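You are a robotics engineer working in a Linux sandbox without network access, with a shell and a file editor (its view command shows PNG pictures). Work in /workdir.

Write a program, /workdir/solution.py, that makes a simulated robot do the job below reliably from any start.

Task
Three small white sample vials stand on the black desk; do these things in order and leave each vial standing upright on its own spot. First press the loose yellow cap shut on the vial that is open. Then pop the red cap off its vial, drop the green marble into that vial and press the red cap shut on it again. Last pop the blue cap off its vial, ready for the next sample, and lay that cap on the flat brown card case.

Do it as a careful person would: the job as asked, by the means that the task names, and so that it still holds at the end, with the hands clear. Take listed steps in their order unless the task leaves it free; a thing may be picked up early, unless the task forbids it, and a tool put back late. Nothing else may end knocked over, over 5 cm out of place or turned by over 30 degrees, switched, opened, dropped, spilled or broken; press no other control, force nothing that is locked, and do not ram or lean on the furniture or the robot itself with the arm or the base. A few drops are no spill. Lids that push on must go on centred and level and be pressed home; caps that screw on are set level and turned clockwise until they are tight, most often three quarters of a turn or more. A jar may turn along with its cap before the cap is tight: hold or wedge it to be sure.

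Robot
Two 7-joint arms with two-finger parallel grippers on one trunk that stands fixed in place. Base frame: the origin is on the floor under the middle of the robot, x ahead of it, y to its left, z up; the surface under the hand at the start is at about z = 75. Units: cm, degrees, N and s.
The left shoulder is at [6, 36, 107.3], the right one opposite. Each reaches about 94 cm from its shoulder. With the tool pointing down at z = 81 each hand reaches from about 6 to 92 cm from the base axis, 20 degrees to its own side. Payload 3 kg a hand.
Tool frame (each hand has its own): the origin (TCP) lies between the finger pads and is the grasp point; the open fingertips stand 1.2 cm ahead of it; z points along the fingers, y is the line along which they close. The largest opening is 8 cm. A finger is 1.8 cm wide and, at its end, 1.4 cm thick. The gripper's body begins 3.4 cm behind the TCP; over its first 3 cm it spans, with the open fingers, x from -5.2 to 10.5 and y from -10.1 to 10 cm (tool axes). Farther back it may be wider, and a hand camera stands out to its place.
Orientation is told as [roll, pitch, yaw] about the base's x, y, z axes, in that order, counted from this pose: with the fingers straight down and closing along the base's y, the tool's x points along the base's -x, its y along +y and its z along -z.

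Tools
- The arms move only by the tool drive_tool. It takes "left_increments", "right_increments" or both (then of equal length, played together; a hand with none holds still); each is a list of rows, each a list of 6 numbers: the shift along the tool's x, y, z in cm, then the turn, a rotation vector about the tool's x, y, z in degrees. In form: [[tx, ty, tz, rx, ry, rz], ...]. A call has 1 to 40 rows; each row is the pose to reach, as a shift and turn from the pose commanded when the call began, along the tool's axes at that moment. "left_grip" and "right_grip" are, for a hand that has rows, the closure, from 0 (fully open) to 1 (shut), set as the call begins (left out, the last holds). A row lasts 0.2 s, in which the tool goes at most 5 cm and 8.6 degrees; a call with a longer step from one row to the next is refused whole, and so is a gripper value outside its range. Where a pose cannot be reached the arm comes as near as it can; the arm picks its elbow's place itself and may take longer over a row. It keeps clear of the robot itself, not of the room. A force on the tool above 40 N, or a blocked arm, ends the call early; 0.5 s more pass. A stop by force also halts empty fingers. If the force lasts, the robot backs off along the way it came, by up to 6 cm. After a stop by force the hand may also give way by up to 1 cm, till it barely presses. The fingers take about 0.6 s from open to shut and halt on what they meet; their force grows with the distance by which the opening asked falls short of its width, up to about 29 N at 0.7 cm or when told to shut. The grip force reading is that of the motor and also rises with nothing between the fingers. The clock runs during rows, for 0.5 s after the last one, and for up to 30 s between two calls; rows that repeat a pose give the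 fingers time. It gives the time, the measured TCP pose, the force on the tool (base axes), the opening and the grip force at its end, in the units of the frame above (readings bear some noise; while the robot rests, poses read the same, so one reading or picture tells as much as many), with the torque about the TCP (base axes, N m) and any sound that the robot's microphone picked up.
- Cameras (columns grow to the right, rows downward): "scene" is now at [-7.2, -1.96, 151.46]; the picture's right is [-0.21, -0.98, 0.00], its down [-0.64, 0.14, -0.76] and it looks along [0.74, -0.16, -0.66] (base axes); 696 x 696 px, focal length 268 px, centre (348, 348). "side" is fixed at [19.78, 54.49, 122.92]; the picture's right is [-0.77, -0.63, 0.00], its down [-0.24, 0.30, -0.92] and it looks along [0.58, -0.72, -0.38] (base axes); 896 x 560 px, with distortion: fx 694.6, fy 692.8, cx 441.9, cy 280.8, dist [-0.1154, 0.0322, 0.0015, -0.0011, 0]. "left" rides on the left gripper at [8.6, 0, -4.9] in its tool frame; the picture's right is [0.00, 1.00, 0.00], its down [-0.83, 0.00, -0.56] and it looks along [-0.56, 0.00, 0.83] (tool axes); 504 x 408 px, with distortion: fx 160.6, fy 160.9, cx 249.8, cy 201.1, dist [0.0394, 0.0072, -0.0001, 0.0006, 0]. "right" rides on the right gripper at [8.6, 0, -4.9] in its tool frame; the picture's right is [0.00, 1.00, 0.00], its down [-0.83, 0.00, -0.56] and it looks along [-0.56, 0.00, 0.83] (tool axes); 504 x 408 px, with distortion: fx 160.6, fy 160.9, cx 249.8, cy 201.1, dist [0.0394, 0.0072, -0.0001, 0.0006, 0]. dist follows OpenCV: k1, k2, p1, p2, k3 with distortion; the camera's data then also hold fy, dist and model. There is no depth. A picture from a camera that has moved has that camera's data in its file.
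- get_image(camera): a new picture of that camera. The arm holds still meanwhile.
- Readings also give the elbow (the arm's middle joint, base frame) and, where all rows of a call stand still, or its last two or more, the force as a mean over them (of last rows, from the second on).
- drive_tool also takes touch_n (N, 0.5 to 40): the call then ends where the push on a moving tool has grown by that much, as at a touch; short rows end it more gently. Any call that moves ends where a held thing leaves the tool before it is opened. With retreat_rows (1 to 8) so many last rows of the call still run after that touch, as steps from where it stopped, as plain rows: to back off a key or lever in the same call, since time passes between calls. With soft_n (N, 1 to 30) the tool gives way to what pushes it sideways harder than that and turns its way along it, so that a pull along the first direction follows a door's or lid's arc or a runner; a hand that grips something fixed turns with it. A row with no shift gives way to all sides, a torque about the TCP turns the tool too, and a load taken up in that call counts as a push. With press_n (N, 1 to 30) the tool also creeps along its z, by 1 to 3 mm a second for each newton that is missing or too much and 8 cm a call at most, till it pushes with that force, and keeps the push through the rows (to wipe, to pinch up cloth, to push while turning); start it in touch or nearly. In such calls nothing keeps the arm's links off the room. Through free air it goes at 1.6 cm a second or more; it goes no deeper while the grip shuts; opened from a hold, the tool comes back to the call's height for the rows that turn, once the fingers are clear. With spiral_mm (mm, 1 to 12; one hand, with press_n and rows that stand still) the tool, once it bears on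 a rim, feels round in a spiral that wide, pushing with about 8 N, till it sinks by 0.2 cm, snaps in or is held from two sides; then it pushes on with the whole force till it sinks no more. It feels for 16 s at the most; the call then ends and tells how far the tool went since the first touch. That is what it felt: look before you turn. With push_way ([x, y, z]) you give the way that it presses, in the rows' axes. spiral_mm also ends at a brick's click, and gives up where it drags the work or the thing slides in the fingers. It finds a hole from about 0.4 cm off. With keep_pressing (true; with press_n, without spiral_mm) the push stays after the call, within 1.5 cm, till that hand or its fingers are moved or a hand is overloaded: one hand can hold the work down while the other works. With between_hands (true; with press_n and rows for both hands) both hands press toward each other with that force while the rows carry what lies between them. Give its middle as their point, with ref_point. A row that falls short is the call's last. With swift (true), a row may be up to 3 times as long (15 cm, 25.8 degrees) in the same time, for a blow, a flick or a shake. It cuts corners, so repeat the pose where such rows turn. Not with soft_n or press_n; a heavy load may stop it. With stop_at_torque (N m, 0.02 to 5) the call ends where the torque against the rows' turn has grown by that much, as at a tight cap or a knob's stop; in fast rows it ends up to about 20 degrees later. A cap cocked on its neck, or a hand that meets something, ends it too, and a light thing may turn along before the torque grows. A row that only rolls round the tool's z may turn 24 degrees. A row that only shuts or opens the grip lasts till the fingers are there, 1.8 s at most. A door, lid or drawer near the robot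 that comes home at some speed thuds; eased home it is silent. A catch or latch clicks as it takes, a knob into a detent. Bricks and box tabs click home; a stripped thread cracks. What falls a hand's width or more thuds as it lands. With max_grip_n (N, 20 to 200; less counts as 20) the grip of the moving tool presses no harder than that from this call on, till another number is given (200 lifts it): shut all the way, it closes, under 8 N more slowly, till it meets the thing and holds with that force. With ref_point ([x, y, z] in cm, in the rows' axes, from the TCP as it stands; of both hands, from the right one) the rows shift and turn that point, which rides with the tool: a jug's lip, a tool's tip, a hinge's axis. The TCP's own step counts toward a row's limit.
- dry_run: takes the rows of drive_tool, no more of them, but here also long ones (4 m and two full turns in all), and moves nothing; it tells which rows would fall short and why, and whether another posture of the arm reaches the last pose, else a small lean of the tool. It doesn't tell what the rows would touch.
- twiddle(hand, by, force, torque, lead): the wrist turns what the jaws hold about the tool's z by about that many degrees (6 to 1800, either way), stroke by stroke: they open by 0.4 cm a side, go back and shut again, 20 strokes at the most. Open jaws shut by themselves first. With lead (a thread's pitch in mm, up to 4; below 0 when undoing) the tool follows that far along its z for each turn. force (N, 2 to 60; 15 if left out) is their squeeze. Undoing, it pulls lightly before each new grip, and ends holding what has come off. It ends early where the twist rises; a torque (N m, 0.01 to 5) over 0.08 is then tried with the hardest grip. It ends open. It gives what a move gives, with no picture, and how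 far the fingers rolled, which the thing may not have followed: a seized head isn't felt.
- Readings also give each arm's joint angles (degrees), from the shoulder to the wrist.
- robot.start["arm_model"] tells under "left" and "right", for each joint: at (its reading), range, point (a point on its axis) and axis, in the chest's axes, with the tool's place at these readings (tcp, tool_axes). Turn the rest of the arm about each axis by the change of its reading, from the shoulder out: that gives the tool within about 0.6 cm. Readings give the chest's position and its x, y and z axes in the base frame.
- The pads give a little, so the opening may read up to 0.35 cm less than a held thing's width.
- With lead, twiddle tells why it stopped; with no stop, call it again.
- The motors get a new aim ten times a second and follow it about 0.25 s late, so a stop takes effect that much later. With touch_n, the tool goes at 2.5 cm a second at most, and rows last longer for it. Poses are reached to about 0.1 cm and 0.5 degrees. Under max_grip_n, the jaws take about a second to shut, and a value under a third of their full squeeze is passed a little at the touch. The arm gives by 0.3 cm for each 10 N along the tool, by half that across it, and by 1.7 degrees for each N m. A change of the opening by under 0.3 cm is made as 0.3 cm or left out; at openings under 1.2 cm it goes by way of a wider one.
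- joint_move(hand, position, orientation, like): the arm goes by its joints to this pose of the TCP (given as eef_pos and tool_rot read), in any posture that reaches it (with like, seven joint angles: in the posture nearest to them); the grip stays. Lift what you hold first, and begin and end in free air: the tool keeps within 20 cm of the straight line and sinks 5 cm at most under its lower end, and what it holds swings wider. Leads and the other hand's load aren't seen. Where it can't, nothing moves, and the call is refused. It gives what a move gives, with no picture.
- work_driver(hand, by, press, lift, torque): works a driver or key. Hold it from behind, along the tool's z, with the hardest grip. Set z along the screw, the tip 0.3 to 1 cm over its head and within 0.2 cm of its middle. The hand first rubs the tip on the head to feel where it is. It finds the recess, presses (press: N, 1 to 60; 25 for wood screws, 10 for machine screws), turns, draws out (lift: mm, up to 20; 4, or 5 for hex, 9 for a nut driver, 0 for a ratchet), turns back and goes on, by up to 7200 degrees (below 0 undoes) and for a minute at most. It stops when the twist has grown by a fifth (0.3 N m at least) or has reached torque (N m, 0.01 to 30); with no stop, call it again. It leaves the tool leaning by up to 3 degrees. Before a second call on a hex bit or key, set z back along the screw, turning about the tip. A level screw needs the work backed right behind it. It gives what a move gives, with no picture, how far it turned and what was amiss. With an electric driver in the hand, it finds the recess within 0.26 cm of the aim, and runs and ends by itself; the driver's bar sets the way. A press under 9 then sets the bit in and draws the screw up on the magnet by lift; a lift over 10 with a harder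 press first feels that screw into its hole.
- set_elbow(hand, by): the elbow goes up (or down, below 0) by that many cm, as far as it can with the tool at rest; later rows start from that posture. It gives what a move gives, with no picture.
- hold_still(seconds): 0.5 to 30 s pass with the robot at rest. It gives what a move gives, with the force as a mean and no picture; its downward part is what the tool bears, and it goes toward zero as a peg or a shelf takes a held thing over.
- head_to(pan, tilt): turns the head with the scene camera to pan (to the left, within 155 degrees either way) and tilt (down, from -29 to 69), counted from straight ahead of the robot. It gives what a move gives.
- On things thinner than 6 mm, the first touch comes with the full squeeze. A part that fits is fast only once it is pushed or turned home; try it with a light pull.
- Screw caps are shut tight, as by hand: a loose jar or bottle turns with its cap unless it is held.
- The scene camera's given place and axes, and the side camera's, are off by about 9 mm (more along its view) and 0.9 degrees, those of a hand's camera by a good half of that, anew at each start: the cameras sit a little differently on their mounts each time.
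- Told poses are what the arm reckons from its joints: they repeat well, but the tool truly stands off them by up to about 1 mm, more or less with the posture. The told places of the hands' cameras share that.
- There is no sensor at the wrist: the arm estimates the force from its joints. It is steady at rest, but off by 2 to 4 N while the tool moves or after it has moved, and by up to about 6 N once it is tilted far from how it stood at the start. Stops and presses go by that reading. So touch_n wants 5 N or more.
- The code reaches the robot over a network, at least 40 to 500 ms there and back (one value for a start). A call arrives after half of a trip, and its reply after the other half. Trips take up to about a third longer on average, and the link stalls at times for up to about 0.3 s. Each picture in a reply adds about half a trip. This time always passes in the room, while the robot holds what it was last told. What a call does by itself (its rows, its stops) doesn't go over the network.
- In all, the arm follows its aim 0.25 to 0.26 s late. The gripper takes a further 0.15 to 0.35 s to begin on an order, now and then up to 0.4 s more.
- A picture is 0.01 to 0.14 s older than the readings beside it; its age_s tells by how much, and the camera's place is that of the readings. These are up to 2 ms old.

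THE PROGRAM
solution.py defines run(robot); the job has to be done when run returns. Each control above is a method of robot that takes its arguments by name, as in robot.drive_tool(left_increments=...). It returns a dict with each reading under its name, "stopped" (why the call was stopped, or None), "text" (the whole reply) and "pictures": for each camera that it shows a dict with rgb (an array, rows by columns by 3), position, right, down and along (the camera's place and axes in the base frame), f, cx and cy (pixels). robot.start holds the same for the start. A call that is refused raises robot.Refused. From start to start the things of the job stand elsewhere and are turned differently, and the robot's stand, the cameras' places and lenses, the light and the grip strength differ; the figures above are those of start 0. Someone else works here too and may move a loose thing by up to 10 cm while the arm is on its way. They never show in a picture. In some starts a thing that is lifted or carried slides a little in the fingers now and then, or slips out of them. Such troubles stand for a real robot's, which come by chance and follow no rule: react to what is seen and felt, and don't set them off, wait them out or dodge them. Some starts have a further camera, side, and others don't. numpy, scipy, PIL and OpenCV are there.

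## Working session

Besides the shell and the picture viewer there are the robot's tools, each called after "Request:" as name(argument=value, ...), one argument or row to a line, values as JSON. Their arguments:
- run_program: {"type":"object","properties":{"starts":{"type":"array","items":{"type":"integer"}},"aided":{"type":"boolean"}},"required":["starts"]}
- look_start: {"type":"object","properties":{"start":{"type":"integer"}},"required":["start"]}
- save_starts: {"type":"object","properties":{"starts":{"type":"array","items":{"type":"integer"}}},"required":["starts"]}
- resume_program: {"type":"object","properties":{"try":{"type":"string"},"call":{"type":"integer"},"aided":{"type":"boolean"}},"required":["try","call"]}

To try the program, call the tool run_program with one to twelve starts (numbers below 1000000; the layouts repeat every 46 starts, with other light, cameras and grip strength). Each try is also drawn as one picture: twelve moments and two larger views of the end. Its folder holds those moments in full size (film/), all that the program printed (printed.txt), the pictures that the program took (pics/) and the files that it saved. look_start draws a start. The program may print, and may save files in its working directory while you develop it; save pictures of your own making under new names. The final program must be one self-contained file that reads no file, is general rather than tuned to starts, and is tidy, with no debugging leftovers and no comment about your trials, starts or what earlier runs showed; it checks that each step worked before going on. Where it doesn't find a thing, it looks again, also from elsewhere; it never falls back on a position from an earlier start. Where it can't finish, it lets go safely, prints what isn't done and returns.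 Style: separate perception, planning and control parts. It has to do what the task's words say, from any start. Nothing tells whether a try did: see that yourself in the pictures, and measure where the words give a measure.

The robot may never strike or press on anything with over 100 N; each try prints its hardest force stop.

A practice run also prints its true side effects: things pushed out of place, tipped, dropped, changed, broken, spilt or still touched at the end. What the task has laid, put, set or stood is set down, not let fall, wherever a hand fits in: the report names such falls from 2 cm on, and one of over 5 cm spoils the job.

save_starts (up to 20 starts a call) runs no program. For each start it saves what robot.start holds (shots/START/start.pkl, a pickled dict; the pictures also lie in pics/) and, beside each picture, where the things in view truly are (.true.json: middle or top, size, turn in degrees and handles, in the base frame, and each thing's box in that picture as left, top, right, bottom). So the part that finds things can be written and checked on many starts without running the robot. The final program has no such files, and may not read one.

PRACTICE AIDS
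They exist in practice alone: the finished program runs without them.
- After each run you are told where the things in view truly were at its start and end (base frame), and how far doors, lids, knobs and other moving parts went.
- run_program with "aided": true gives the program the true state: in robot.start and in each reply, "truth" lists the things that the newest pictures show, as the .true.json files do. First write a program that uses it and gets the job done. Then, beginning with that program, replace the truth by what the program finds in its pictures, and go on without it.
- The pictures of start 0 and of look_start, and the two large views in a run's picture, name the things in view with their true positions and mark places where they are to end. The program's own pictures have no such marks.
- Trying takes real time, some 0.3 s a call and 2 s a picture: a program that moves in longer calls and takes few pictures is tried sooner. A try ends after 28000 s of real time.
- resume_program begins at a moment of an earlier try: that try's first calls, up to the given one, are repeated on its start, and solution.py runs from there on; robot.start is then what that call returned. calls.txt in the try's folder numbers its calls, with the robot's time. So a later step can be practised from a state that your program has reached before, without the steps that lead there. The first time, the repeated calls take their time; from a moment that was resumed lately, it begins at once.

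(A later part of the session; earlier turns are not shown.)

```bash
cd /workdir && cat runs/024_start32/printed.txt | cut -c1-400; grep -n "tip" runs/024_start32/trace.txt | grep -v "go/travel" | cut -c1-220 | head -70
```

```text
faults {'flip yellow'}
FAULT flip yellow
look 14 lid tilt 180
Setback: the place of the yellow cap is not known.
Setback: the yellow cap did not snap shut.
look 23 lid tilt 180
look 28 yellow cap on edge 48.0; lid tilt 97
Setback: no way to take the yellow cap to its place.
look 29 yellow cap on edge 48.0
Setback: no way to take the yellow cap to its place.
look 30 yellow cap on edge 48.0
Setback: no way to take the yellow cap to its place.
look 31 yellow cap on edge 48.0
Setback: no way to take the yellow cap to its place.
look 32 yellow cap on edge 48.0
Setback: no way to take the yellow cap to its place.
look 33 yellow cap on edge 48.0
Setback: no way to take the yellow cap to its place.
look 34 yellow cap on edge 48.0
Setback: no way to take the yellow cap to its place.
look 35 yellow cap on edge 48.0
Not done: press the yellow cap shut; pop the red cap off; drop the marble into the red cap's vial; press the red cap shut; pop the blue cap off; lay the blue cap on the card case; see that the vials stand upright.
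pick l(-90,46); put l(159,-33); h4; pick l(-105,24); put l(-94,24); h5; put l(-81,24); h4; pick r(83,48); put r(-133,-33); h4
calls 169 robot time 321.7 cpu 83
56:46 82.2 close2/close_vial/set_right/tip/pick/approach/grip ('l', [43.65, 31.02, 109.3], [-1.1, -0.1, 0.9], 4.6, 0.0) [  10  -31   -2  146   -1   65 -179]
62:52 close2/close_vial/set_right/tip/pick/approach/drift/spied/look image 10 left
64:53 96.4 close2/close_vial/set_right/tip/pick/approach/ease/move ('l', [67.78, -8.34, 78.53], [1.9, 2.8, -0.7], 4.6, 0.0) [29 55  2 82 70 39 64]
65:54 close2/close_vial/set_right/tip/pick/approach/drift/spied/look image 11 left
67:55 98.5 close2/close_vial/set_right/tip/pick/approach/ease/move ('l', [67.8, -8.35, 76.48], [1.0, 1.3, -0.1], 4.6, 0.1) [29 58  3 80 71 38 63]
68:56 close2/close_vial/set_right/tip/pick/approach/drift/spied/look image 12 left
70:57 100.4 close2/close_vial/set_right/tip/pick/clasp/grip ('l', [67.79, -8.35, 76.46], [0.8, 1.4, -0.2], 2.42, 32.5) [29 58  3 80 71 38 63]
71:58 101.5 close2/close_vial/set_right/tip/pick/back_out/move ('l', [67.78, -8.32, 78.95], [0.6, 1.4, -0.6], 2.42, 31.9) [29 55  3 83 70 39 64]
72:59 105.9 close_vial/set_right/tip/set_down/carry2/carry/go/glide ('l', [69.8, -6.7, 80.96], [1.2, 1.3, 1.0], 2.42, 31.6) [34 60 -8 66 42 60 71]
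73:60 109.0 close_vial/set_right/tip/set_down/carry2/carry/go/glide ('l', [71.94, -4.46, 80.8], [-0.7, 0.6, 1.5], 2.34, 31.5) [ 38  66 -15  54  23  66  57]
74:61 110.2 close_vial/set_right/tip/set_down/carry2/carry/go/glide ('l', [71.91, -4.51, 80.84], [-0.3, 0.9, 0.6], 2.34, 32.4) [0 0 0 0 0 0 0]
75:62 113.3 close_vial/set_right/tip/set_down/carry2/carry/go/glide ('l', [74.04, -1.96, 80.62], [0.0, 2.2, 0.4], 2.34, 32.2) [ 38  57 -10  75  -1  38  40]
76:63 116.3 close_vial/set_right/tip/set_down/carry2/carry/go/glide ('l', [76.13, 0.65, 79.17], [0.4, 0.7, 1.2], 2.34, 31.8) [ 29  56  -4  88 -10   3  17]
77:64 118.0 close2/close_vial/set_right/tip/set_down/carry2/carry/move ('l', [72.9, 1.84, 79.27], [0.1, 0.7, 1.1], 2.34, 32.0) [ 31  51  -6  98 -10  -2  18]
78:65 119.5 close_vial/set_right/tip/set_down/carry2/carry/ease/move ('l', [72.89, 1.91, 77.46], [-0.5, 0.9, 0.1], 2.34, 32.0) [ 31  54  -6  96 -10  -3  18]
79:66 close2/close_vial/set_right/tip/set_down/carry2/carry/spied/look image 13 left
81:67 121.0 close_vial/set_right/tip/set_down/carry2/carry/ease/move ('l', [72.89, 1.89, 76.72], [-0.8, 1.6, -0.4], 2.34, 32.5) [ 31  55  -6  96 -10  -4  19]
82:68 121.8 close2/close_vial/set_right/tip/set_down/touch_down/move ('l', [72.9, 1.89, 76.68], [-1.7, 2.5, 3.9], 2.34, 31.7) [ 32  55  -6  96 -10  -4  19]
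83:69 122.7 close2/close_vial/set_right/tip/set_down/touch_down/move ('l', [72.9, 1.89, 76.69], [-0.1, 1.5, -0.4], 2.34, 31.8) [ 31  55  -6  96 -10  -3  19]
84:70 124.2 close2/close_vial/set_right/tip/set_down/let_go/grip ('l', [72.91, 1.87, 76.79], [-0.5, 1.5, -0.7], 4.64, 0.0) [ 31  55  -6  96 -10  -3  19]
85:71 125.8 close2/close_vial/set_right/tip/set_down/let_go/back_out/move ('l', [76.14, 0.6, 79.2], [0.5, 2.5, 0.4], 4.64, 0.0) [ 29  56  -4  88 -10   3  17]
86:72 close2/close_vial/set_right/tip/set_down/let_go/spied/look image 14 left
154:130 232.6 close2/close_vial/set_right/tip/pick/approach/grip ('r', [43.66, -31.04, 109.31], [-1.0, -2.1, 0.2], 4.6, 0.0) [  6 -31   1 146   1  65  77]
159:135 close2/close_vial/set_right/tip/pick/approach/drift/spied/look image 24 right
161:136 242.7 close2/close_vial/set_right/tip/pick/approach/ease/move ('r', [74.07, 1.69, 78.51], [-0.3, -3.0, 2.1], 4.6, 0.1) [22 59  2 77 72 41 64]
162:137 close2/close_vial/set_right/tip/pick/approach/drift/spied/look image 25 right
164:138 244.8 close2/close_vial/set_right/tip/pick/approach/ease/move ('r', [74.03, 1.74, 76.47], [0.6, -3.5, 2.3], 4.6, 0.3) [22 61  3 75 72 41 63]
165:139 close2/close_vial/set_right/tip/pick/approach/drift/spied/look image 26 right
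167:140 246.8 close2/close_vial/set_right/tip/pick/clasp/grip ('r', [74.03, 1.73, 76.47], [1.0, -3.5, 1.6], 2.46, 32.6) [22 61  3 75 72 41 63]
168:141 247.8 close2/close_vial/set_right/tip/pick/back_out/move ('r', [74.0, 1.75, 78.94], [2.6, -2.5, 1.1], 2.46, 31.9) [22 58  3 78 71 41 64]
169:142 252.9 close_vial/set_right/tip/set_down/carry2/carry/go/glide ('r', [74.44, 2.56, 80.96], [0.6, -2.2, 0.9], 2.46, 31.6) [ 37  59 -15  70  45  47  95]
170:143 254.1 close_vial/set_right/tip/set_down/carry2/carry/go/glide ('r', [74.42, 2.62, 80.9], [0.1, -1.5, 0.9], 2.46, 32.2) [ 0  0 -1  0  1  0  0]
171:144 257.7 close_vial/set_right/tip/set_down/carry2/carry/go/glide ('r', [74.53, 3.28, 80.72], [-0.5, -1.8, 1.1], 2.46, 32.1) [ 37  68 -14  50  14  63  85]
172:145 261.4 close_vial/set_right/tip/set_down/carry2/carry/go/glide ('r', [74.66, 3.48, 80.78], [0.7, -2.5, 1.8], 2.46, 32.4) [34 68 -8 48  8 64 52]
173:146 265.1 close_vial/set_right/tip/set_down/carry2/carry/go/glide ('r', [75.09, 3.51, 80.8], [0.4, -1.5, -0.5], 2.46, 31.6) [31 70 -3 45  3 65 18]
174:147 268.9 close_vial/set_right/tip/set_down/carry2/carry/go/glide ('r', [75.53, 3.49, 80.64], [-1.0, -1.1, 0.9], 2.46, 31.6) [ 25  59   6  71   0  35 -18]
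175:148 272.6 close_vial/set_right/tip/set_down/carry2/carry/go/glide ('r', [75.81, 3.73, 79.28], [0.4, -0.6, 1.2], 2.46, 32.0) [ 17  60  15  82   2   9 -28]
176:149 274.3 close2/close_vial/set_right/tip/set_down/carry2/carry/move ('r', [73.43, 1.22, 79.22], [0.3, -1.6, 1.4], 2.46, 32.3) [ 14  55  17  92   2   4 -29]
177:150 275.8 close_vial/set_right/tip/set_down/carry2/carry/ease/move ('r', [73.42, 1.25, 77.51], [1.0, -2.4, 1.1], 2.46, 32.0) [ 14  58  17  91   2   3 -29]
178:151 close2/close_vial/set_right/tip/set_down/carry2/carry/spied/look image 27 right
180:152 277.3 close_vial/set_right/tip/set_down/carry2/carry/ease/move ('r', [73.43, 1.22, 76.75], [1.1, -2.1, 1.0], 2.46, 32.1) [ 14  59  17  90   2   3 -30]
181:153 278.1 close2/close_vial/set_right/tip/set_down/touch_down/move ('r', [73.44, 1.21, 76.52], [0.3, -2.0, 3.0], 2.46, 31.8) [ 14  59  17  90   2   2 -30]
182:154 279.0 close2/close_vial/set_right/tip/set_down/touch_down/move ('r', [73.44, 1.21, 76.51], [-2.8, -3.3, 10.3], 2.46, 32.4) [ 14  59  17  90   2   2 -30]
183:155 279.9 close2/close_vial/set_right/tip/set_down/touch_down/move ('r', [73.44, 1.21, 76.57], [0.6, -1.8, 0.7], 2.46, 32.3) [ 14  59  17  90   2   3 -30]
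184:156 281.2 close2/close_vial/set_right/tip/set_down/let_go/grip ('r', [73.42, 1.23, 76.59], [0.7, -1.9, 0.7], 4.56, 0.1) [ 14  59  17  90   2   3 -30]
185:157 282.8 close2/close_vial/set_right/tip/set_down/let_go/back_out/move ('r', [75.77, 3.72, 79.18], [0.2, -2.6, 1.2], 4.56, 0.1) [ 17  60  15  82   2   9 -27]
186:158 close2/close_vial/set_right/tip/set_down/let_go/spied/look image 28 right
```

```bash
cd /workdir && cat runs/024_start0/printed.txt | cut -c1-600; grep -n -A1 "tip" runs/024_start0/trace.txt | grep -v "go/travel" | cut -c1-220 | head -50; cat lk.py
```

```text
faults {'flip red'}
FAULT flip red
The job is done.
pick r(-44,24); put r(-77,24); h7; pop l(-80,58) r(85,64); put r(35,46); h7; pick l(29,48); put l(57,44); h7; pick l(30,46); put l(156,-33); NOFERRY; pick l(23,44); put l(45,44); h7; pop l(-45,58) r(120,64); put r(42,51); put r(42,51); h8
calls 268 robot time 448.2 cpu 65
184:154 262.3 close2/close_vial/set_right/tip/pick/approach/grip ('l', [73.05, 6.74, 83.05], [0.3, 3.7, -0.6], 4.56, 0.1) [ 30  53   2  78 -54  62 -59]
187:157 close2/close_vial/set_right/tip/pick/approach/drift/spied/look image 30 left
188-    card [86.09 -0.91 75.6 ] red cap [78.98  3.82 75.45]
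189:158 268.5 close2/close_vial/set_right/tip/pick/approach/ease/move ('l', [78.82, 3.69, 78.45], [0.4, 0.4, 0.5], 4.56, 0.1) [ 29  62   0  70 -67  42 -70]
190:159 close2/close_vial/set_right/tip/pick/approach/drift/spied/look image 31 left
191-    card [86.09 -0.91 75.6 ] red cap [78.98  3.78 75.45] red vial [75.09  9.75 77.  ]
192:160 270.7 close2/close_vial/set_right/tip/pick/approach/ease/move ('l', [78.81, 3.72, 76.52], [0.9, 1.1, 0.9], 4.56, 0.0) [ 29  65   0  68 -67  42 -70]
193:161 close2/close_vial/set_right/tip/pick/approach/drift/spied/look image 32 left
194-    card [86.09 -0.91 75.6 ] red cap [78.94  3.8  75.45] red vial [75.1   9.72 77.  ]
195:162 272.8 close2/close_vial/set_right/tip/pick/clasp/grip ('l', [78.82, 3.72, 76.56], [0.9, 1.1, 0.9], 2.42, 29.5) [ 29  65   0  68 -67  42 -70]
196:163 273.9 close2/close_vial/set_right/tip/pick/back_out/move ('l', [78.85, 3.71, 79.08], [1.3, 0.9, -2.3], 2.42, 28.5) [ 29  61   0  71 -67  42 -71]
202:169 285.0 close2/close_vial/set_right/tip/set_down/carry2/carry/move ('l', [83.97, 10.2, 79.26], [1.1, -0.9, -0.2], 2.42, 28.7) [ 15  62   4  76   3   9 -11]
203:170 286.5 close_vial/set_right/tip/set_down/carry2/carry/ease/move ('l', [83.98, 10.22, 77.5], [0.1, 1.9, 2.1], 2.42, 29.0) [ 15  64   4  75   3   8 -11]
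204:171 close2/close_vial/set_right/tip/set_down/carry2/carry/spied/look image 33 left
205-    load [-0.7  -0.    0.87]
206:172 288.1 close_vial/set_right/tip/set_down/carry2/carry/ease/move ('l', [83.96, 10.24, 76.75], [1.3, 1.5, 1.4], 2.42, 28.9) [ 15  65   4  74   3   8 -11]
207:173 289.0 close2/close_vial/set_right/tip/set_down/touch_down/move ('l', [83.97, 10.24, 76.74], [-0.7, 2.2, 5.7], 2.42, 28.6) [ 15  65   5  74   3   8 -11]
208:174 289.9 close2/close_vial/set_right/tip/set_down/touch_down/move ('l', [83.96, 10.24, 76.8], [1.2, 1.7, 1.0], 2.42, 29.9) [ 15  65   4  74   3   8 -11]
209:175 291.4 close2/close_vial/set_right/tip/set_down/let_go/grip ('l', [83.97, 10.26, 76.81], [1.4, 1.6, 0.7], 4.6, 0.1) [ 15  65   4  74   3   8 -11]
210:176 293.1 close2/close_vial/set_right/tip/set_down/let_go/back_out/move ('l', [87.18, 8.78, 79.16], [-0.5, 2.2, 1.0], 4.6, 0.1) [ 16  70   4  61   2  17 -10]
211:177 close2/close_vial/set_right/tip/set_down/let_go/spied/look image 34 left
212-    red cap [86.25  8.84 75.45]
import pickle,sys,numpy as np,cv2
# lk.py out cols scale gamma run:idx ...
out,cols,scale,gamma=sys.argv[1],int(sys.argv[2]),float(sys.argv[3]),float(sys.argv[4])
ims=[]
import glob
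for a in sys.argv[5:]:
    r,ii=a.split(':')
    r=glob.glob(f'runs/{r}')[0]
    L=[]
    for p in ii.split(','):
        L+= list(range(int(p.split('-')[0]),int(p.split('-')[1])+1)) if '-' in p else [int(p)]
    for i in L:
        d=pickle.load(open(f'{r}/look{i:03d}.pkl','rb'))
        im=(255*(d['picture']['rgb']/255.)**gamma).astype(np.uint8)
        im=cv2.resize(im,None,fx=scale,fy=scale,interpolation=cv2.INTER_AREA if scale<1 else cv2.INTER_CUBIC)
        cv2.putText(im,f'{r[5:]} {i} {d["hand"][0]}',(3,12),0,.42,(255,255,0),1)
        ims.append(im)
while len(ims)%cols: ims.append(ims[0]*0)
cv2.imwrite(out,np.vstack([np.hstack(ims[i:i+cols]) for i in range(0,len(ims),cols)])[...,::-1])
```

```bash
cd /workdir && sed -n 85,135p runs/024_start39/trace.txt | cut -c1-210; echo ...; sed -n 272,335p runs/024_start39/trace.txt | cut -c1-210
```

```text
70 111.8 close2/close_vial/press_until_snap/strain ('l', [48.07, 30.91, 80.34], [0.6, 2.1, 13.1], 2.41, 30.2) [  8  14  -1 151   1  15  54] heard: snap
71 112.8 close2/close_vial/press_until_snap/strain ('l', [47.99, 30.9, 80.31], [2.2, 0.4, 1.9], 2.41, 30.2) [  8  14  -1 151   1  15  54]
72 114.3 close2/close_vial/let_go/grip ('l', [47.98, 30.9, 80.31], [2.9, 0.5, 1.4], 4.61, 0.0) [  9  14  -1 151   1  15  54]
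73 115.9 close2/close_vial/let_go/back_out/move ('l', [50.34, 33.52, 82.87], [1.3, 0.7, 1.1], 4.61, 0.1) [  6  12  -3 148   1  21  50]
74 close2/close_vial/let_go/spied/look image 15 left
    blue cap [41.55 38.99 79.45] marble [38.17 57.74 75.8 ] yellow cap [48.01 30.93 79.45]
75 130.3 open_vial/hold_out/approach/go/travel ('l', [43.27, 33.89, 86.78], [1.4, 1.3, 0.6], 4.61, 0.1) [0 0 0 0 0 0 0]
76 131.8 open_vial/hold_out/approach/go/travel ('l', [42.43, 43.94, 84.0], [1.2, 0.8, -0.4], 4.61, 0.1) [0 0 0 0 0 0 0]
77 133.3 open_vial/hold_out/approach/go/travel ('l', [41.35, 50.56, 84.24], [1.7, 1.3, 0.4], 4.61, 0.0) [ 1  0 -1  0  0  0  0]
78 open_vial/hold_out/approach/drift/spied/look image 16 left
    blue cap [41.55 38.8  79.45] marble [38.17 57.68 75.8 ] red cap [41.03 49.9  79.45] yellow cap [48.03 30.91 79.45]
79 136.6 open_vial/hold_out/approach/ease/move ('l', [41.28, 50.46, 79.67], [1.4, 1.9, 1.4], 4.61, 0.2) [-32  29  -1 127  26  74  12]
80 open_vial/hold_out/approach/drift/spied/look image 17 left
    blue cap [41.56 38.89 79.45] red cap [41.04 49.94 79.45]
81 138.7 open_vial/hold_out/approach/ease/move ('l', [41.28, 50.45, 77.74], [2.0, 1.2, 1.6], 4.61, 0.0) [-32  32  -1 126  26  72  12]
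82 open_vial/hold_out/approach/drift/spied/look image 18 left
    blue cap [41.54 38.92 79.45] red cap [41.02 49.95 79.45]
83 140.7 open_vial/hold_out/clasp/grip ('l', [41.27, 50.44, 77.71], [2.0, 1.0, 1.5], 2.2, 30.1) [-32  32  -1 126  26  72  12]
84 141.8 open_vial/hold_out/go/back_out/move ('l', [41.25, 50.44, 80.27], [2.1, 2.2, -0.4], 2.2, 30.2) [-32  28  -2 127  26  74  13]
85 144.7 open_vial/hold_out/go/glide ('l', [44.65, 46.32, 80.17], [2.0, 1.1, -0.3], 2.2, 29.9) [-24  33   3 118  12  80   9]
86 147.3 open_vial/hold_out/go/glide ('l', [46.1, 44.4, 85.25], [1.3, 0.4, 0.2], 2.2, 30.0) [-20  28   4 116   6  87   7]
87 148.8 open_vial/hold_out/grip ('r', [43.67, -31.08, 109.28], [0.0, -0.4, -0.5], 4.61, 0.1) [  10  -31   -2  146   -1   65 -178]
88 151.4 open_vial/hold_out/go/travel ('r', [49.76, -8.7, 111.7], [1.3, 1.1, 1.9], 4.61, 0.0) [-1  0  1  0  0  0  0]
89 153.6 open_vial/hold_out/go/travel ('r', [33.2, 25.49, 114.32], [1.8, 1.2, 2.1], 4.61, 0.0) [-1  0  1  0  0  0  0]
90 open_vial/hold_out/go/travel REFUSED it found no way there; nothing moved
91 155.3 recover/park/go/travel ('r', [32.73, 20.64, 129.05], [2.8, 1.2, 2.2], 4.61, 0.1) [-1  0  1  0  0  0  0]
92 156.6 recover/park/go/travel ('r', [28.4, 14.52, 142.37], [2.5, 0.8, 2.7], 4.61, 0.1) [0 0 0 0 0 0 0]
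93 158.1 recover/park/go/travel ('r', [46.3, -10.29, 126.87], [0.6, 1.0, 1.8], 4.61, 0.0) [0 0 0 0 0 0 0]
94 159.6 recover/park/go/travel ('r', [43.59, -31.09, 113.29], [-0.5, 0.9, 0.9], 4.61, 0.0) [ 1  0 -1  0  0  0  0]
95 160.6 recover/park/go/travel ('r', [43.65, -31.11, 109.31], [-0.1, 0.6, 0.3], 4.61, 0.0) [ 1  0 -1  0 -1  0  0]
96 163.5 recover/stand_back/carry2/carry/go/glide ('l', [45.02, 47.6, 80.2], [1.7, 0.5, -1.0], 2.2, 29.9) [-24  34   2 116  12  81   9]
97 166.3 recover/stand_back/carry2/carry/go/glide ('l', [42.84, 53.73, 80.18], [2.4, 0.8, 0.8], 2.2, 29.9) [-32  32  -3 120  25  78  12]
98 168.0 recover/stand_back/carry2/carry/move ('l', [41.28, 50.47, 80.17], [2.0, 2.1, 0.6], 2.2, 30.4) [-31  28  -2 127  26  74  12]
99 169.4 recover/stand_back/carry2/carry/ease/move ('l', [41.24, 50.42, 78.52], [1.6, 1.5, 2.6], 2.2, 29.8) [-32  31  -1 126  26  72  12]
100 recover/stand_back/carry2/carry/spied/look image 19 left
    blue cap [41.57 38.9  79.45] load [-0.22  0.    0.87]
101 170.9 recover/stand_back/carry2/carry/ease/move ('l', [41.23, 50.46, 77.74], [2.0, 2.2, 1.8], 2.2, 29.8) [-32  32  -1 126  26  72  12]
102 171.8 recover/stand_back/touch_down/move ('l', [41.24, 50.47, 77.7], [-0.2, 0.0, 12.5], 2.2, 29.9) [-32  32  -1 126  26  72  12]
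103 172.6 recover/stand_back/touch_down/move ('l', [41.24, 50.47, 77.81], [1.7, 1.2, 2.1], 2.2, 30.1) [-32  32  -1 126  26  72  12]
104 174.1 recover/stand_back/let_go/grip ('l', [41.23, 50.46, 77.81], [1.6, 1.2, 2.1], 4.39, 0.1) [-32  32  -1 126  26  72  12]
105 175.7 recover/stand_back/let_go/back_out/move ('l', [42.7, 53.63, 80.21], [1.9, 1.1, 0.2], 4.39, 0.1) [-34  32  -2 121  24  78  13]
106 recover/stand_back/let_go/spied/look image 20 left
    blue cap [41.56 38.87 79.45] card [49.15 52.6  75.6 ] red cap [40.98 49.95 79.45]
107 190.0 open_vial/hold_out/approach/go/travel ('l', [42.63, 53.6, 84.26], [0.8, 0.9, 0.9], 4.39, 0.1) [0 0 0 0 0 0 0]
108 191.0 open_vial/hold_out/approach/go/travel ('l', [41.3, 50.52, 84.23], [1.7, 2.2, 2.0], 4.39, 0.0) [ 1  0 -1  0  0  0  0]
109 open_vial/hold_out/approach/drift/spied/look image 21 left
    blue cap [41.53 38.9  79.45] marble [38.16 57.63 75.8 ] red cap [40.94 49.94 79.45] yellow cap [48.04 30.94 79.45]
110 194.3 open_vial/hold_out/approach/ease/move ('l', [41.21, 50.51, 79.66], [3.4, 0.4, 2.5], 4.39, 0.0) [-32  29  -2 127  26  74  12]
111 open_vial/hold_out/approach/drift/spied/look image 22 left
    blue cap [41.56 38.95 79.45] red cap [40.98 49.98 79.45]
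112 196.3 open_vial/hold_out/approach/ease/move ('l', [41.21, 50.49, 77.64], [2.1, 0.8, 0.8], 4.39, 0.0) [-32  32  -2 126  26  72  11]
...
    blue cap [41.68 38.87 79.45] card [49.15 52.6  75.6 ] marble [38.23 57.6  75.8 ] red cap [41.05 50.13 79.45] yellow cap [48.07 30.89 79.45]
231 427.9 open_vial/hold_out/approach/ease/move ('l', [40.54, 50.48, 79.72], [0.9, 0.2, 1.6], 4.39, 0.0) [-37  15  -2 155  99  50  13]
232 open_vial/hold_out/approach/drift/spied/look image 42 left
    blue cap [41.65 38.96 79.45] card [49.15 52.6  75.6 ] red cap [41.02 50.17 79.45] yellow cap [48.08 30.89 79.45]
233 429.9 open_vial/hold_out/approach/ease/move ('l', [40.54, 50.54, 77.7], [-0.3, 1.3, 1.3], 4.39, 0.0) [-37  20  -2 153 100  51  10]
234 open_vial/hold_out/approach/drift/spied/look image 43 left
    blue cap [41.67 39.   79.45] card [49.15 52.6  75.6 ] red cap [41.03 50.19 79.45]
235 432.3 open_vial/hold_out/clasp/grip ('l', [40.53, 50.53, 77.67], [-0.2, 1.4, 1.1], 2.27, 29.4) [-37  20  -2 153 100  51  10]
236 433.4 open_vial/hold_out/go/back_out/move ('l', [40.51, 50.53, 80.14], [2.3, 1.3, 1.6], 2.27, 29.9) [-37  14  -2 155  98  50  14]
237 436.9 open_vial/hold_out/go/glide ('l', [40.74, 48.86, 80.17], [0.8, 1.8, 1.4], 2.2, 27.8) [-35  19  -3 146  64  59  17]
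238 440.4 open_vial/hold_out/go/glide ('l', [40.88, 47.74, 85.15], [0.4, 2.1, 0.9], 2.2, 27.9) [-32  14  -4 141  44  69  21]
239 442.6 open_vial/hold_out/go/travel ('r', [47.43, -7.4, 114.01], [0.0, -0.9, -0.2], 4.61, 0.1) [0 0 0 0 0 0 0]
240 444.4 open_vial/hold_out/go/travel ('r', [44.14, 11.67, 117.45], [-0.5, -0.7, -0.6], 4.61, 0.1) [-2  0  2  0  0  0  0]
241 446.2 open_vial/hold_out/go/travel ('r', [33.51, 25.16, 114.31], [0.5, 0.5, -0.1], 4.61, 0.0) [0 0 0 0 0 0 1]
242 447.7 open_vial/hold_out/go/travel ('r', [37.88, 35.04, 106.28], [0.2, 0.1, 1.3], 4.61, 0.0) [-1  0  1  0 -1  0  0]
243 449.2 open_vial/hold_out/go/travel ('r', [40.83, 41.62, 94.32], [0.1, -0.7, 0.9], 4.61, 0.1) [-1  0  1  0  0  0  0]
244 452.9 open_vial/hold_out/ease/move ('r', [40.88, 41.61, 87.84], [0.9, -0.4, 0.1], 4.61, 0.0) [ 64  58   2  68 128  23  41]
245 455.9 open_vial/hold_out/ease/move ('l', [40.88, 42.79, 85.2], [0.7, 1.2, 0.1], 2.2, 27.0) [-28  11  -1 146  49  65  21]
246 457.4 open_vial/clasp/grip ('r', [40.84, 41.62, 87.84], [-0.4, -0.7, -0.2], 2.41, 29.7) [ 64  58   2  68 128  23  41]
247 458.2 open_vial/pull2/pull_until_pop/strain ('l', [40.95, 42.73, 85.16], [2.9, 0.5, 4.1], 2.2, 27.6) ('r', [40.9, 41.56, 87.81], [-0.4, 0.6, -3.1], 2.41, 29.9)
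248 459.1 open_vial/pull2/pull_until_pop/strain ('l', [40.89, 42.81, 85.14], [2.0, 0.6, 10.9], 2.2, 27.5) ('r', [40.81, 41.62, 87.78], [0.0, -0.5, -9.1], 2.41, 30.0)
249 460.6 open_vial/pull2/pull_until_pop/strain ('l', [40.88, 42.67, 84.75], [0.9, 0.7, 1.7], 2.2, 27.7) ('r', [40.83, 41.53, 88.17], [0.4, -0.4, 0.8], 2.41, 30.4) heard: pop
250 462.4 open_vial/pull2/pull_until_pop/strain ('l', [40.95, 42.74, 84.77], [0.9, -0.1, 1.2], 2.2, 27.1) ('r', [40.86, 41.53, 88.16], [-0.5, -0.4, 0.4], 2.41, 29.6)
251 463.3 open_vial/move ('r', [40.8, 41.55, 89.33], [0.5, -0.6, -0.3], 2.41, 30.2) [ 64  56   3  70 127  22  42]
252 464.8 open_vial/stand_back/carry2/carry/go/back_out/move ('l', [40.93, 47.77, 85.2], [0.6, -0.1, 0.9], 2.2, 27.6) [-31  14  -4 141  44  69  21]
253 468.3 open_vial/stand_back/carry2/carry/go/glide ('l', [39.58, 49.69, 80.16], [1.7, 1.4, 1.5], 2.2, 27.8) [-35  19  -5 146  62  60  16]
254 471.8 open_vial/stand_back/carry2/carry/go/glide ('l', [37.5, 52.54, 80.2], [0.3, 0.3, 1.0], 2.2, 27.5) [-38  14  -6 157  93  52  12]
255 473.4 open_vial/stand_back/carry2/carry/move ('l', [40.49, 50.51, 80.18], [0.5, -1.2, 2.0], 2.2, 27.5) [-35  14  -3 155  99  51  13]
256 474.9 open_vial/stand_back/carry2/carry/ease/move ('l', [40.53, 50.51, 78.49], [1.8, -0.2, 0.5], 2.2, 27.8) [-35  18  -3 154 100  51  10]
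257 open_vial/stand_back/carry2/carry/spied/look image 44 left
    blue cap [41.66 38.94 79.45] card [49.15 52.6  75.6 ] load [-0.16 -0.    0.89]
258 476.4 open_vial/stand_back/carry2/carry/ease/move ('l', [40.5, 50.5, 77.76], [0.9, 0.6, 1.4], 2.2, 27.7) [-38  20  -1 153 101  51   9]
259 477.2 open_vial/stand_back/touch_down/move ('l', [40.51, 50.54, 77.7], [0.5, -1.7, 11.4], 2.2, 26.8) [-38  20  -1 153 101  51   9]
260 478.1 open_vial/stand_back/touch_down/move ('l', [40.53, 50.54, 77.78], [1.0, 0.5, 0.2], 2.2, 27.5) [-38  20  -1 153 101  51   9]
261 479.5 open_vial/stand_back/let_go/grip ('l', [40.53, 50.53, 77.79], [1.0, 0.6, 0.3], 4.39, 0.1) [-38  20  -1 153 101  51   9]
262 481.2 open_vial/stand_back/let_go/back_out/move ('l', [37.63, 52.54, 80.23], [0.9, 0.4, 0.6], 4.39, 0.1) [-40  14  -4 156  93  52  12]
263 open_vial/stand_back/let_go/spied/look image 45 left
    blue cap [41.67 38.96 79.45] card [49.15 52.6  75.6 ] red vial [40.91 50.12 77.  ] yellow cap [48.09 30.89 79.45]
264 483.5 open_vial/park/go/travel ('l', [36.15, 51.85, 85.94], [0.7, 0.9, 0.2], 4.39, 0.0) [ 1  0 -1  0  0  0  0]
265 484.8 open_vial/park/go/travel ('l', [34.1, 50.68, 90.27], [1.8, 0.0, 0.6], 4.39, 0.1) [ 1  0 -1  0  0  0  0]
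266 486.5 open_vial/park/go/travel ('l', [37.49, 51.35, 98.47], [1.9, 0.3, 0.3], 4.39, 0.0) [0 0 0 0 0 0 0]
267 488.3 open_vial/park/go/travel ('l', [38.29, 56.0, 109.28], [1.8, 0.4, 0.5], 4.39, 0.1) [0 0 0 0 0 0 0]
268 489.1 open_vial/back_out/move ('r', [40.82, 41.57, 90.32], [0.0, 1.2, -0.1], 2.41, 29.8) [ 64  55   3  70 126  21  42]
269 498.4 open_vial/set_down/carry2/carry/go/travel ('r', [40.91, 41.57, 94.27], [-0.1, 0.7, 0.1], 2.41, 30.7) [0 0 1 0 0 0 0]
270 500.4 open_vial/set_down/carry2/carry/go/travel ('r', [38.26, 40.97, 90.63], [0.1, -0.9, -0.3], 2.41, 30.4) [ 1  0 -1  0  1  0  0]
271 502.4 open_vial/set_down/carry2/carry/go/travel ('r', [35.1, 38.35, 85.67], [-0.4, -0.5, -1.2], 2.41, 30.1) [-1  0  1  0 -1 -1  0]
272 504.3 open_vial/set_down/carry2/carry/go/travel ('r', [34.1, 33.98, 80.83], [-0.7, -0.7, 0.0], 2.41, 30.1) [0 0 0 0 0 0 0]
273 506.3 open_vial/set_down/carry2/carry/go/travel ('r', [36.24, 30.71, 78.32], [0.2, 0.7, 0.3], 2.38, 29.7) [ 1  0 -1  0  1  0  0]
274 508.2 open_vial/set_down/carry2/carry/go/travel ('r', [39.44, 30.9, 79.46], [1.6, -0.1, 1.1], 2.38, 30.2) [ 2 -1 -2  0  1 -1  1]
275 509.9 open_vial/set_down/carry2/carry/move ('r', [42.81, 32.1, 79.39], [1.4, 0.6, 1.6], 2.38, 29.4) [ 44  59  27  82 -99  45 -68]
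276 511.3 open_vial/set_down/carry2/carry/ease/move ('r', [42.75, 32.17, 77.72], [1.1, 1.5, 1.6], 2.38, 30.2) [  45   61   27   81 -100   45  -66]
277 open_vial/set_down/carry2/carry/spied/look image 46 right
    blue cap [41.63 38.98 79.45] card [49.15 52.6  75.6 ] yellow cap [48.04 30.9  79.45] load [-0.62  0.07  1.04]
278 512.9 open_vial/set_down/carry2/carry/ease/move ('r', [42.57, 32.13, 77.31], [3.1, 1.0, 4.4], 2.38, 30.0) [  46   61   26   81 -100   45  -66]
279 513.7 open_vial/set_down/touch_down/move ('r', [42.56, 32.14, 77.31], [1.9, -2.0, 11.5], 2.38, 29.8) [  46   61   26   81 -100   45  -66]
280 514.6 open_vial/set_down/touch_down/move ('r', [42.57, 32.12, 77.36], [2.6, 1.2, 1.1], 2.38, 29.4) [  46   61   26   81 -100   45  -66]
281 516.0 open_vial/set_down/let_go/grip ('r', [42.58, 32.12, 77.39], [3.2, -0.2, 1.2], 4.57, 0.0) [  45   61   26   81 -100   44  -66]
282 517.7 open_vial/set_down/let_go/back_out/move ('r', [39.51, 30.95, 79.48], [2.2, 0.8, 1.2], 4.57, 0.1) [  45   55   28   89 -100   46  -63]
283 open_vial/set_down/let_go/spied/look image 47 right
    blue cap [41.62 38.94 79.45] card [49.15 52.6  75.6 ] red cap [42.84 32.23 75.45] yellow cap [48.04 30.87 79.45]
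284 524.6 drop_marble/pick/park/go/travel ('r', [36.94, 27.71, 88.78], [2.8, 0.8, 1.4], 4.57, 0.0) [ 1  0 -1  0  0  0  0]
285 525.9 drop_marble/pick/park/go/travel ('r', [34.02, 22.11, 95.65], [2.4, 0.0, 0.0], 4.57, 0.0) [-1  0  1  0  0  0  0]
286 527.3 drop_marble/pick/park/go/travel ('r', [31.42, 14.83, 99.38], [2.5, 1.4, 0.9], 4.57, 0.2) [0 0 0 0 0 0 0]
287 529.2 drop_marble/pick/park/go/travel ('r', [48.25, -12.24, 105.82], [1.2, 0.9, 1.7], 4.57, 0.0) [-1  0  1  0  0  0  0]
```

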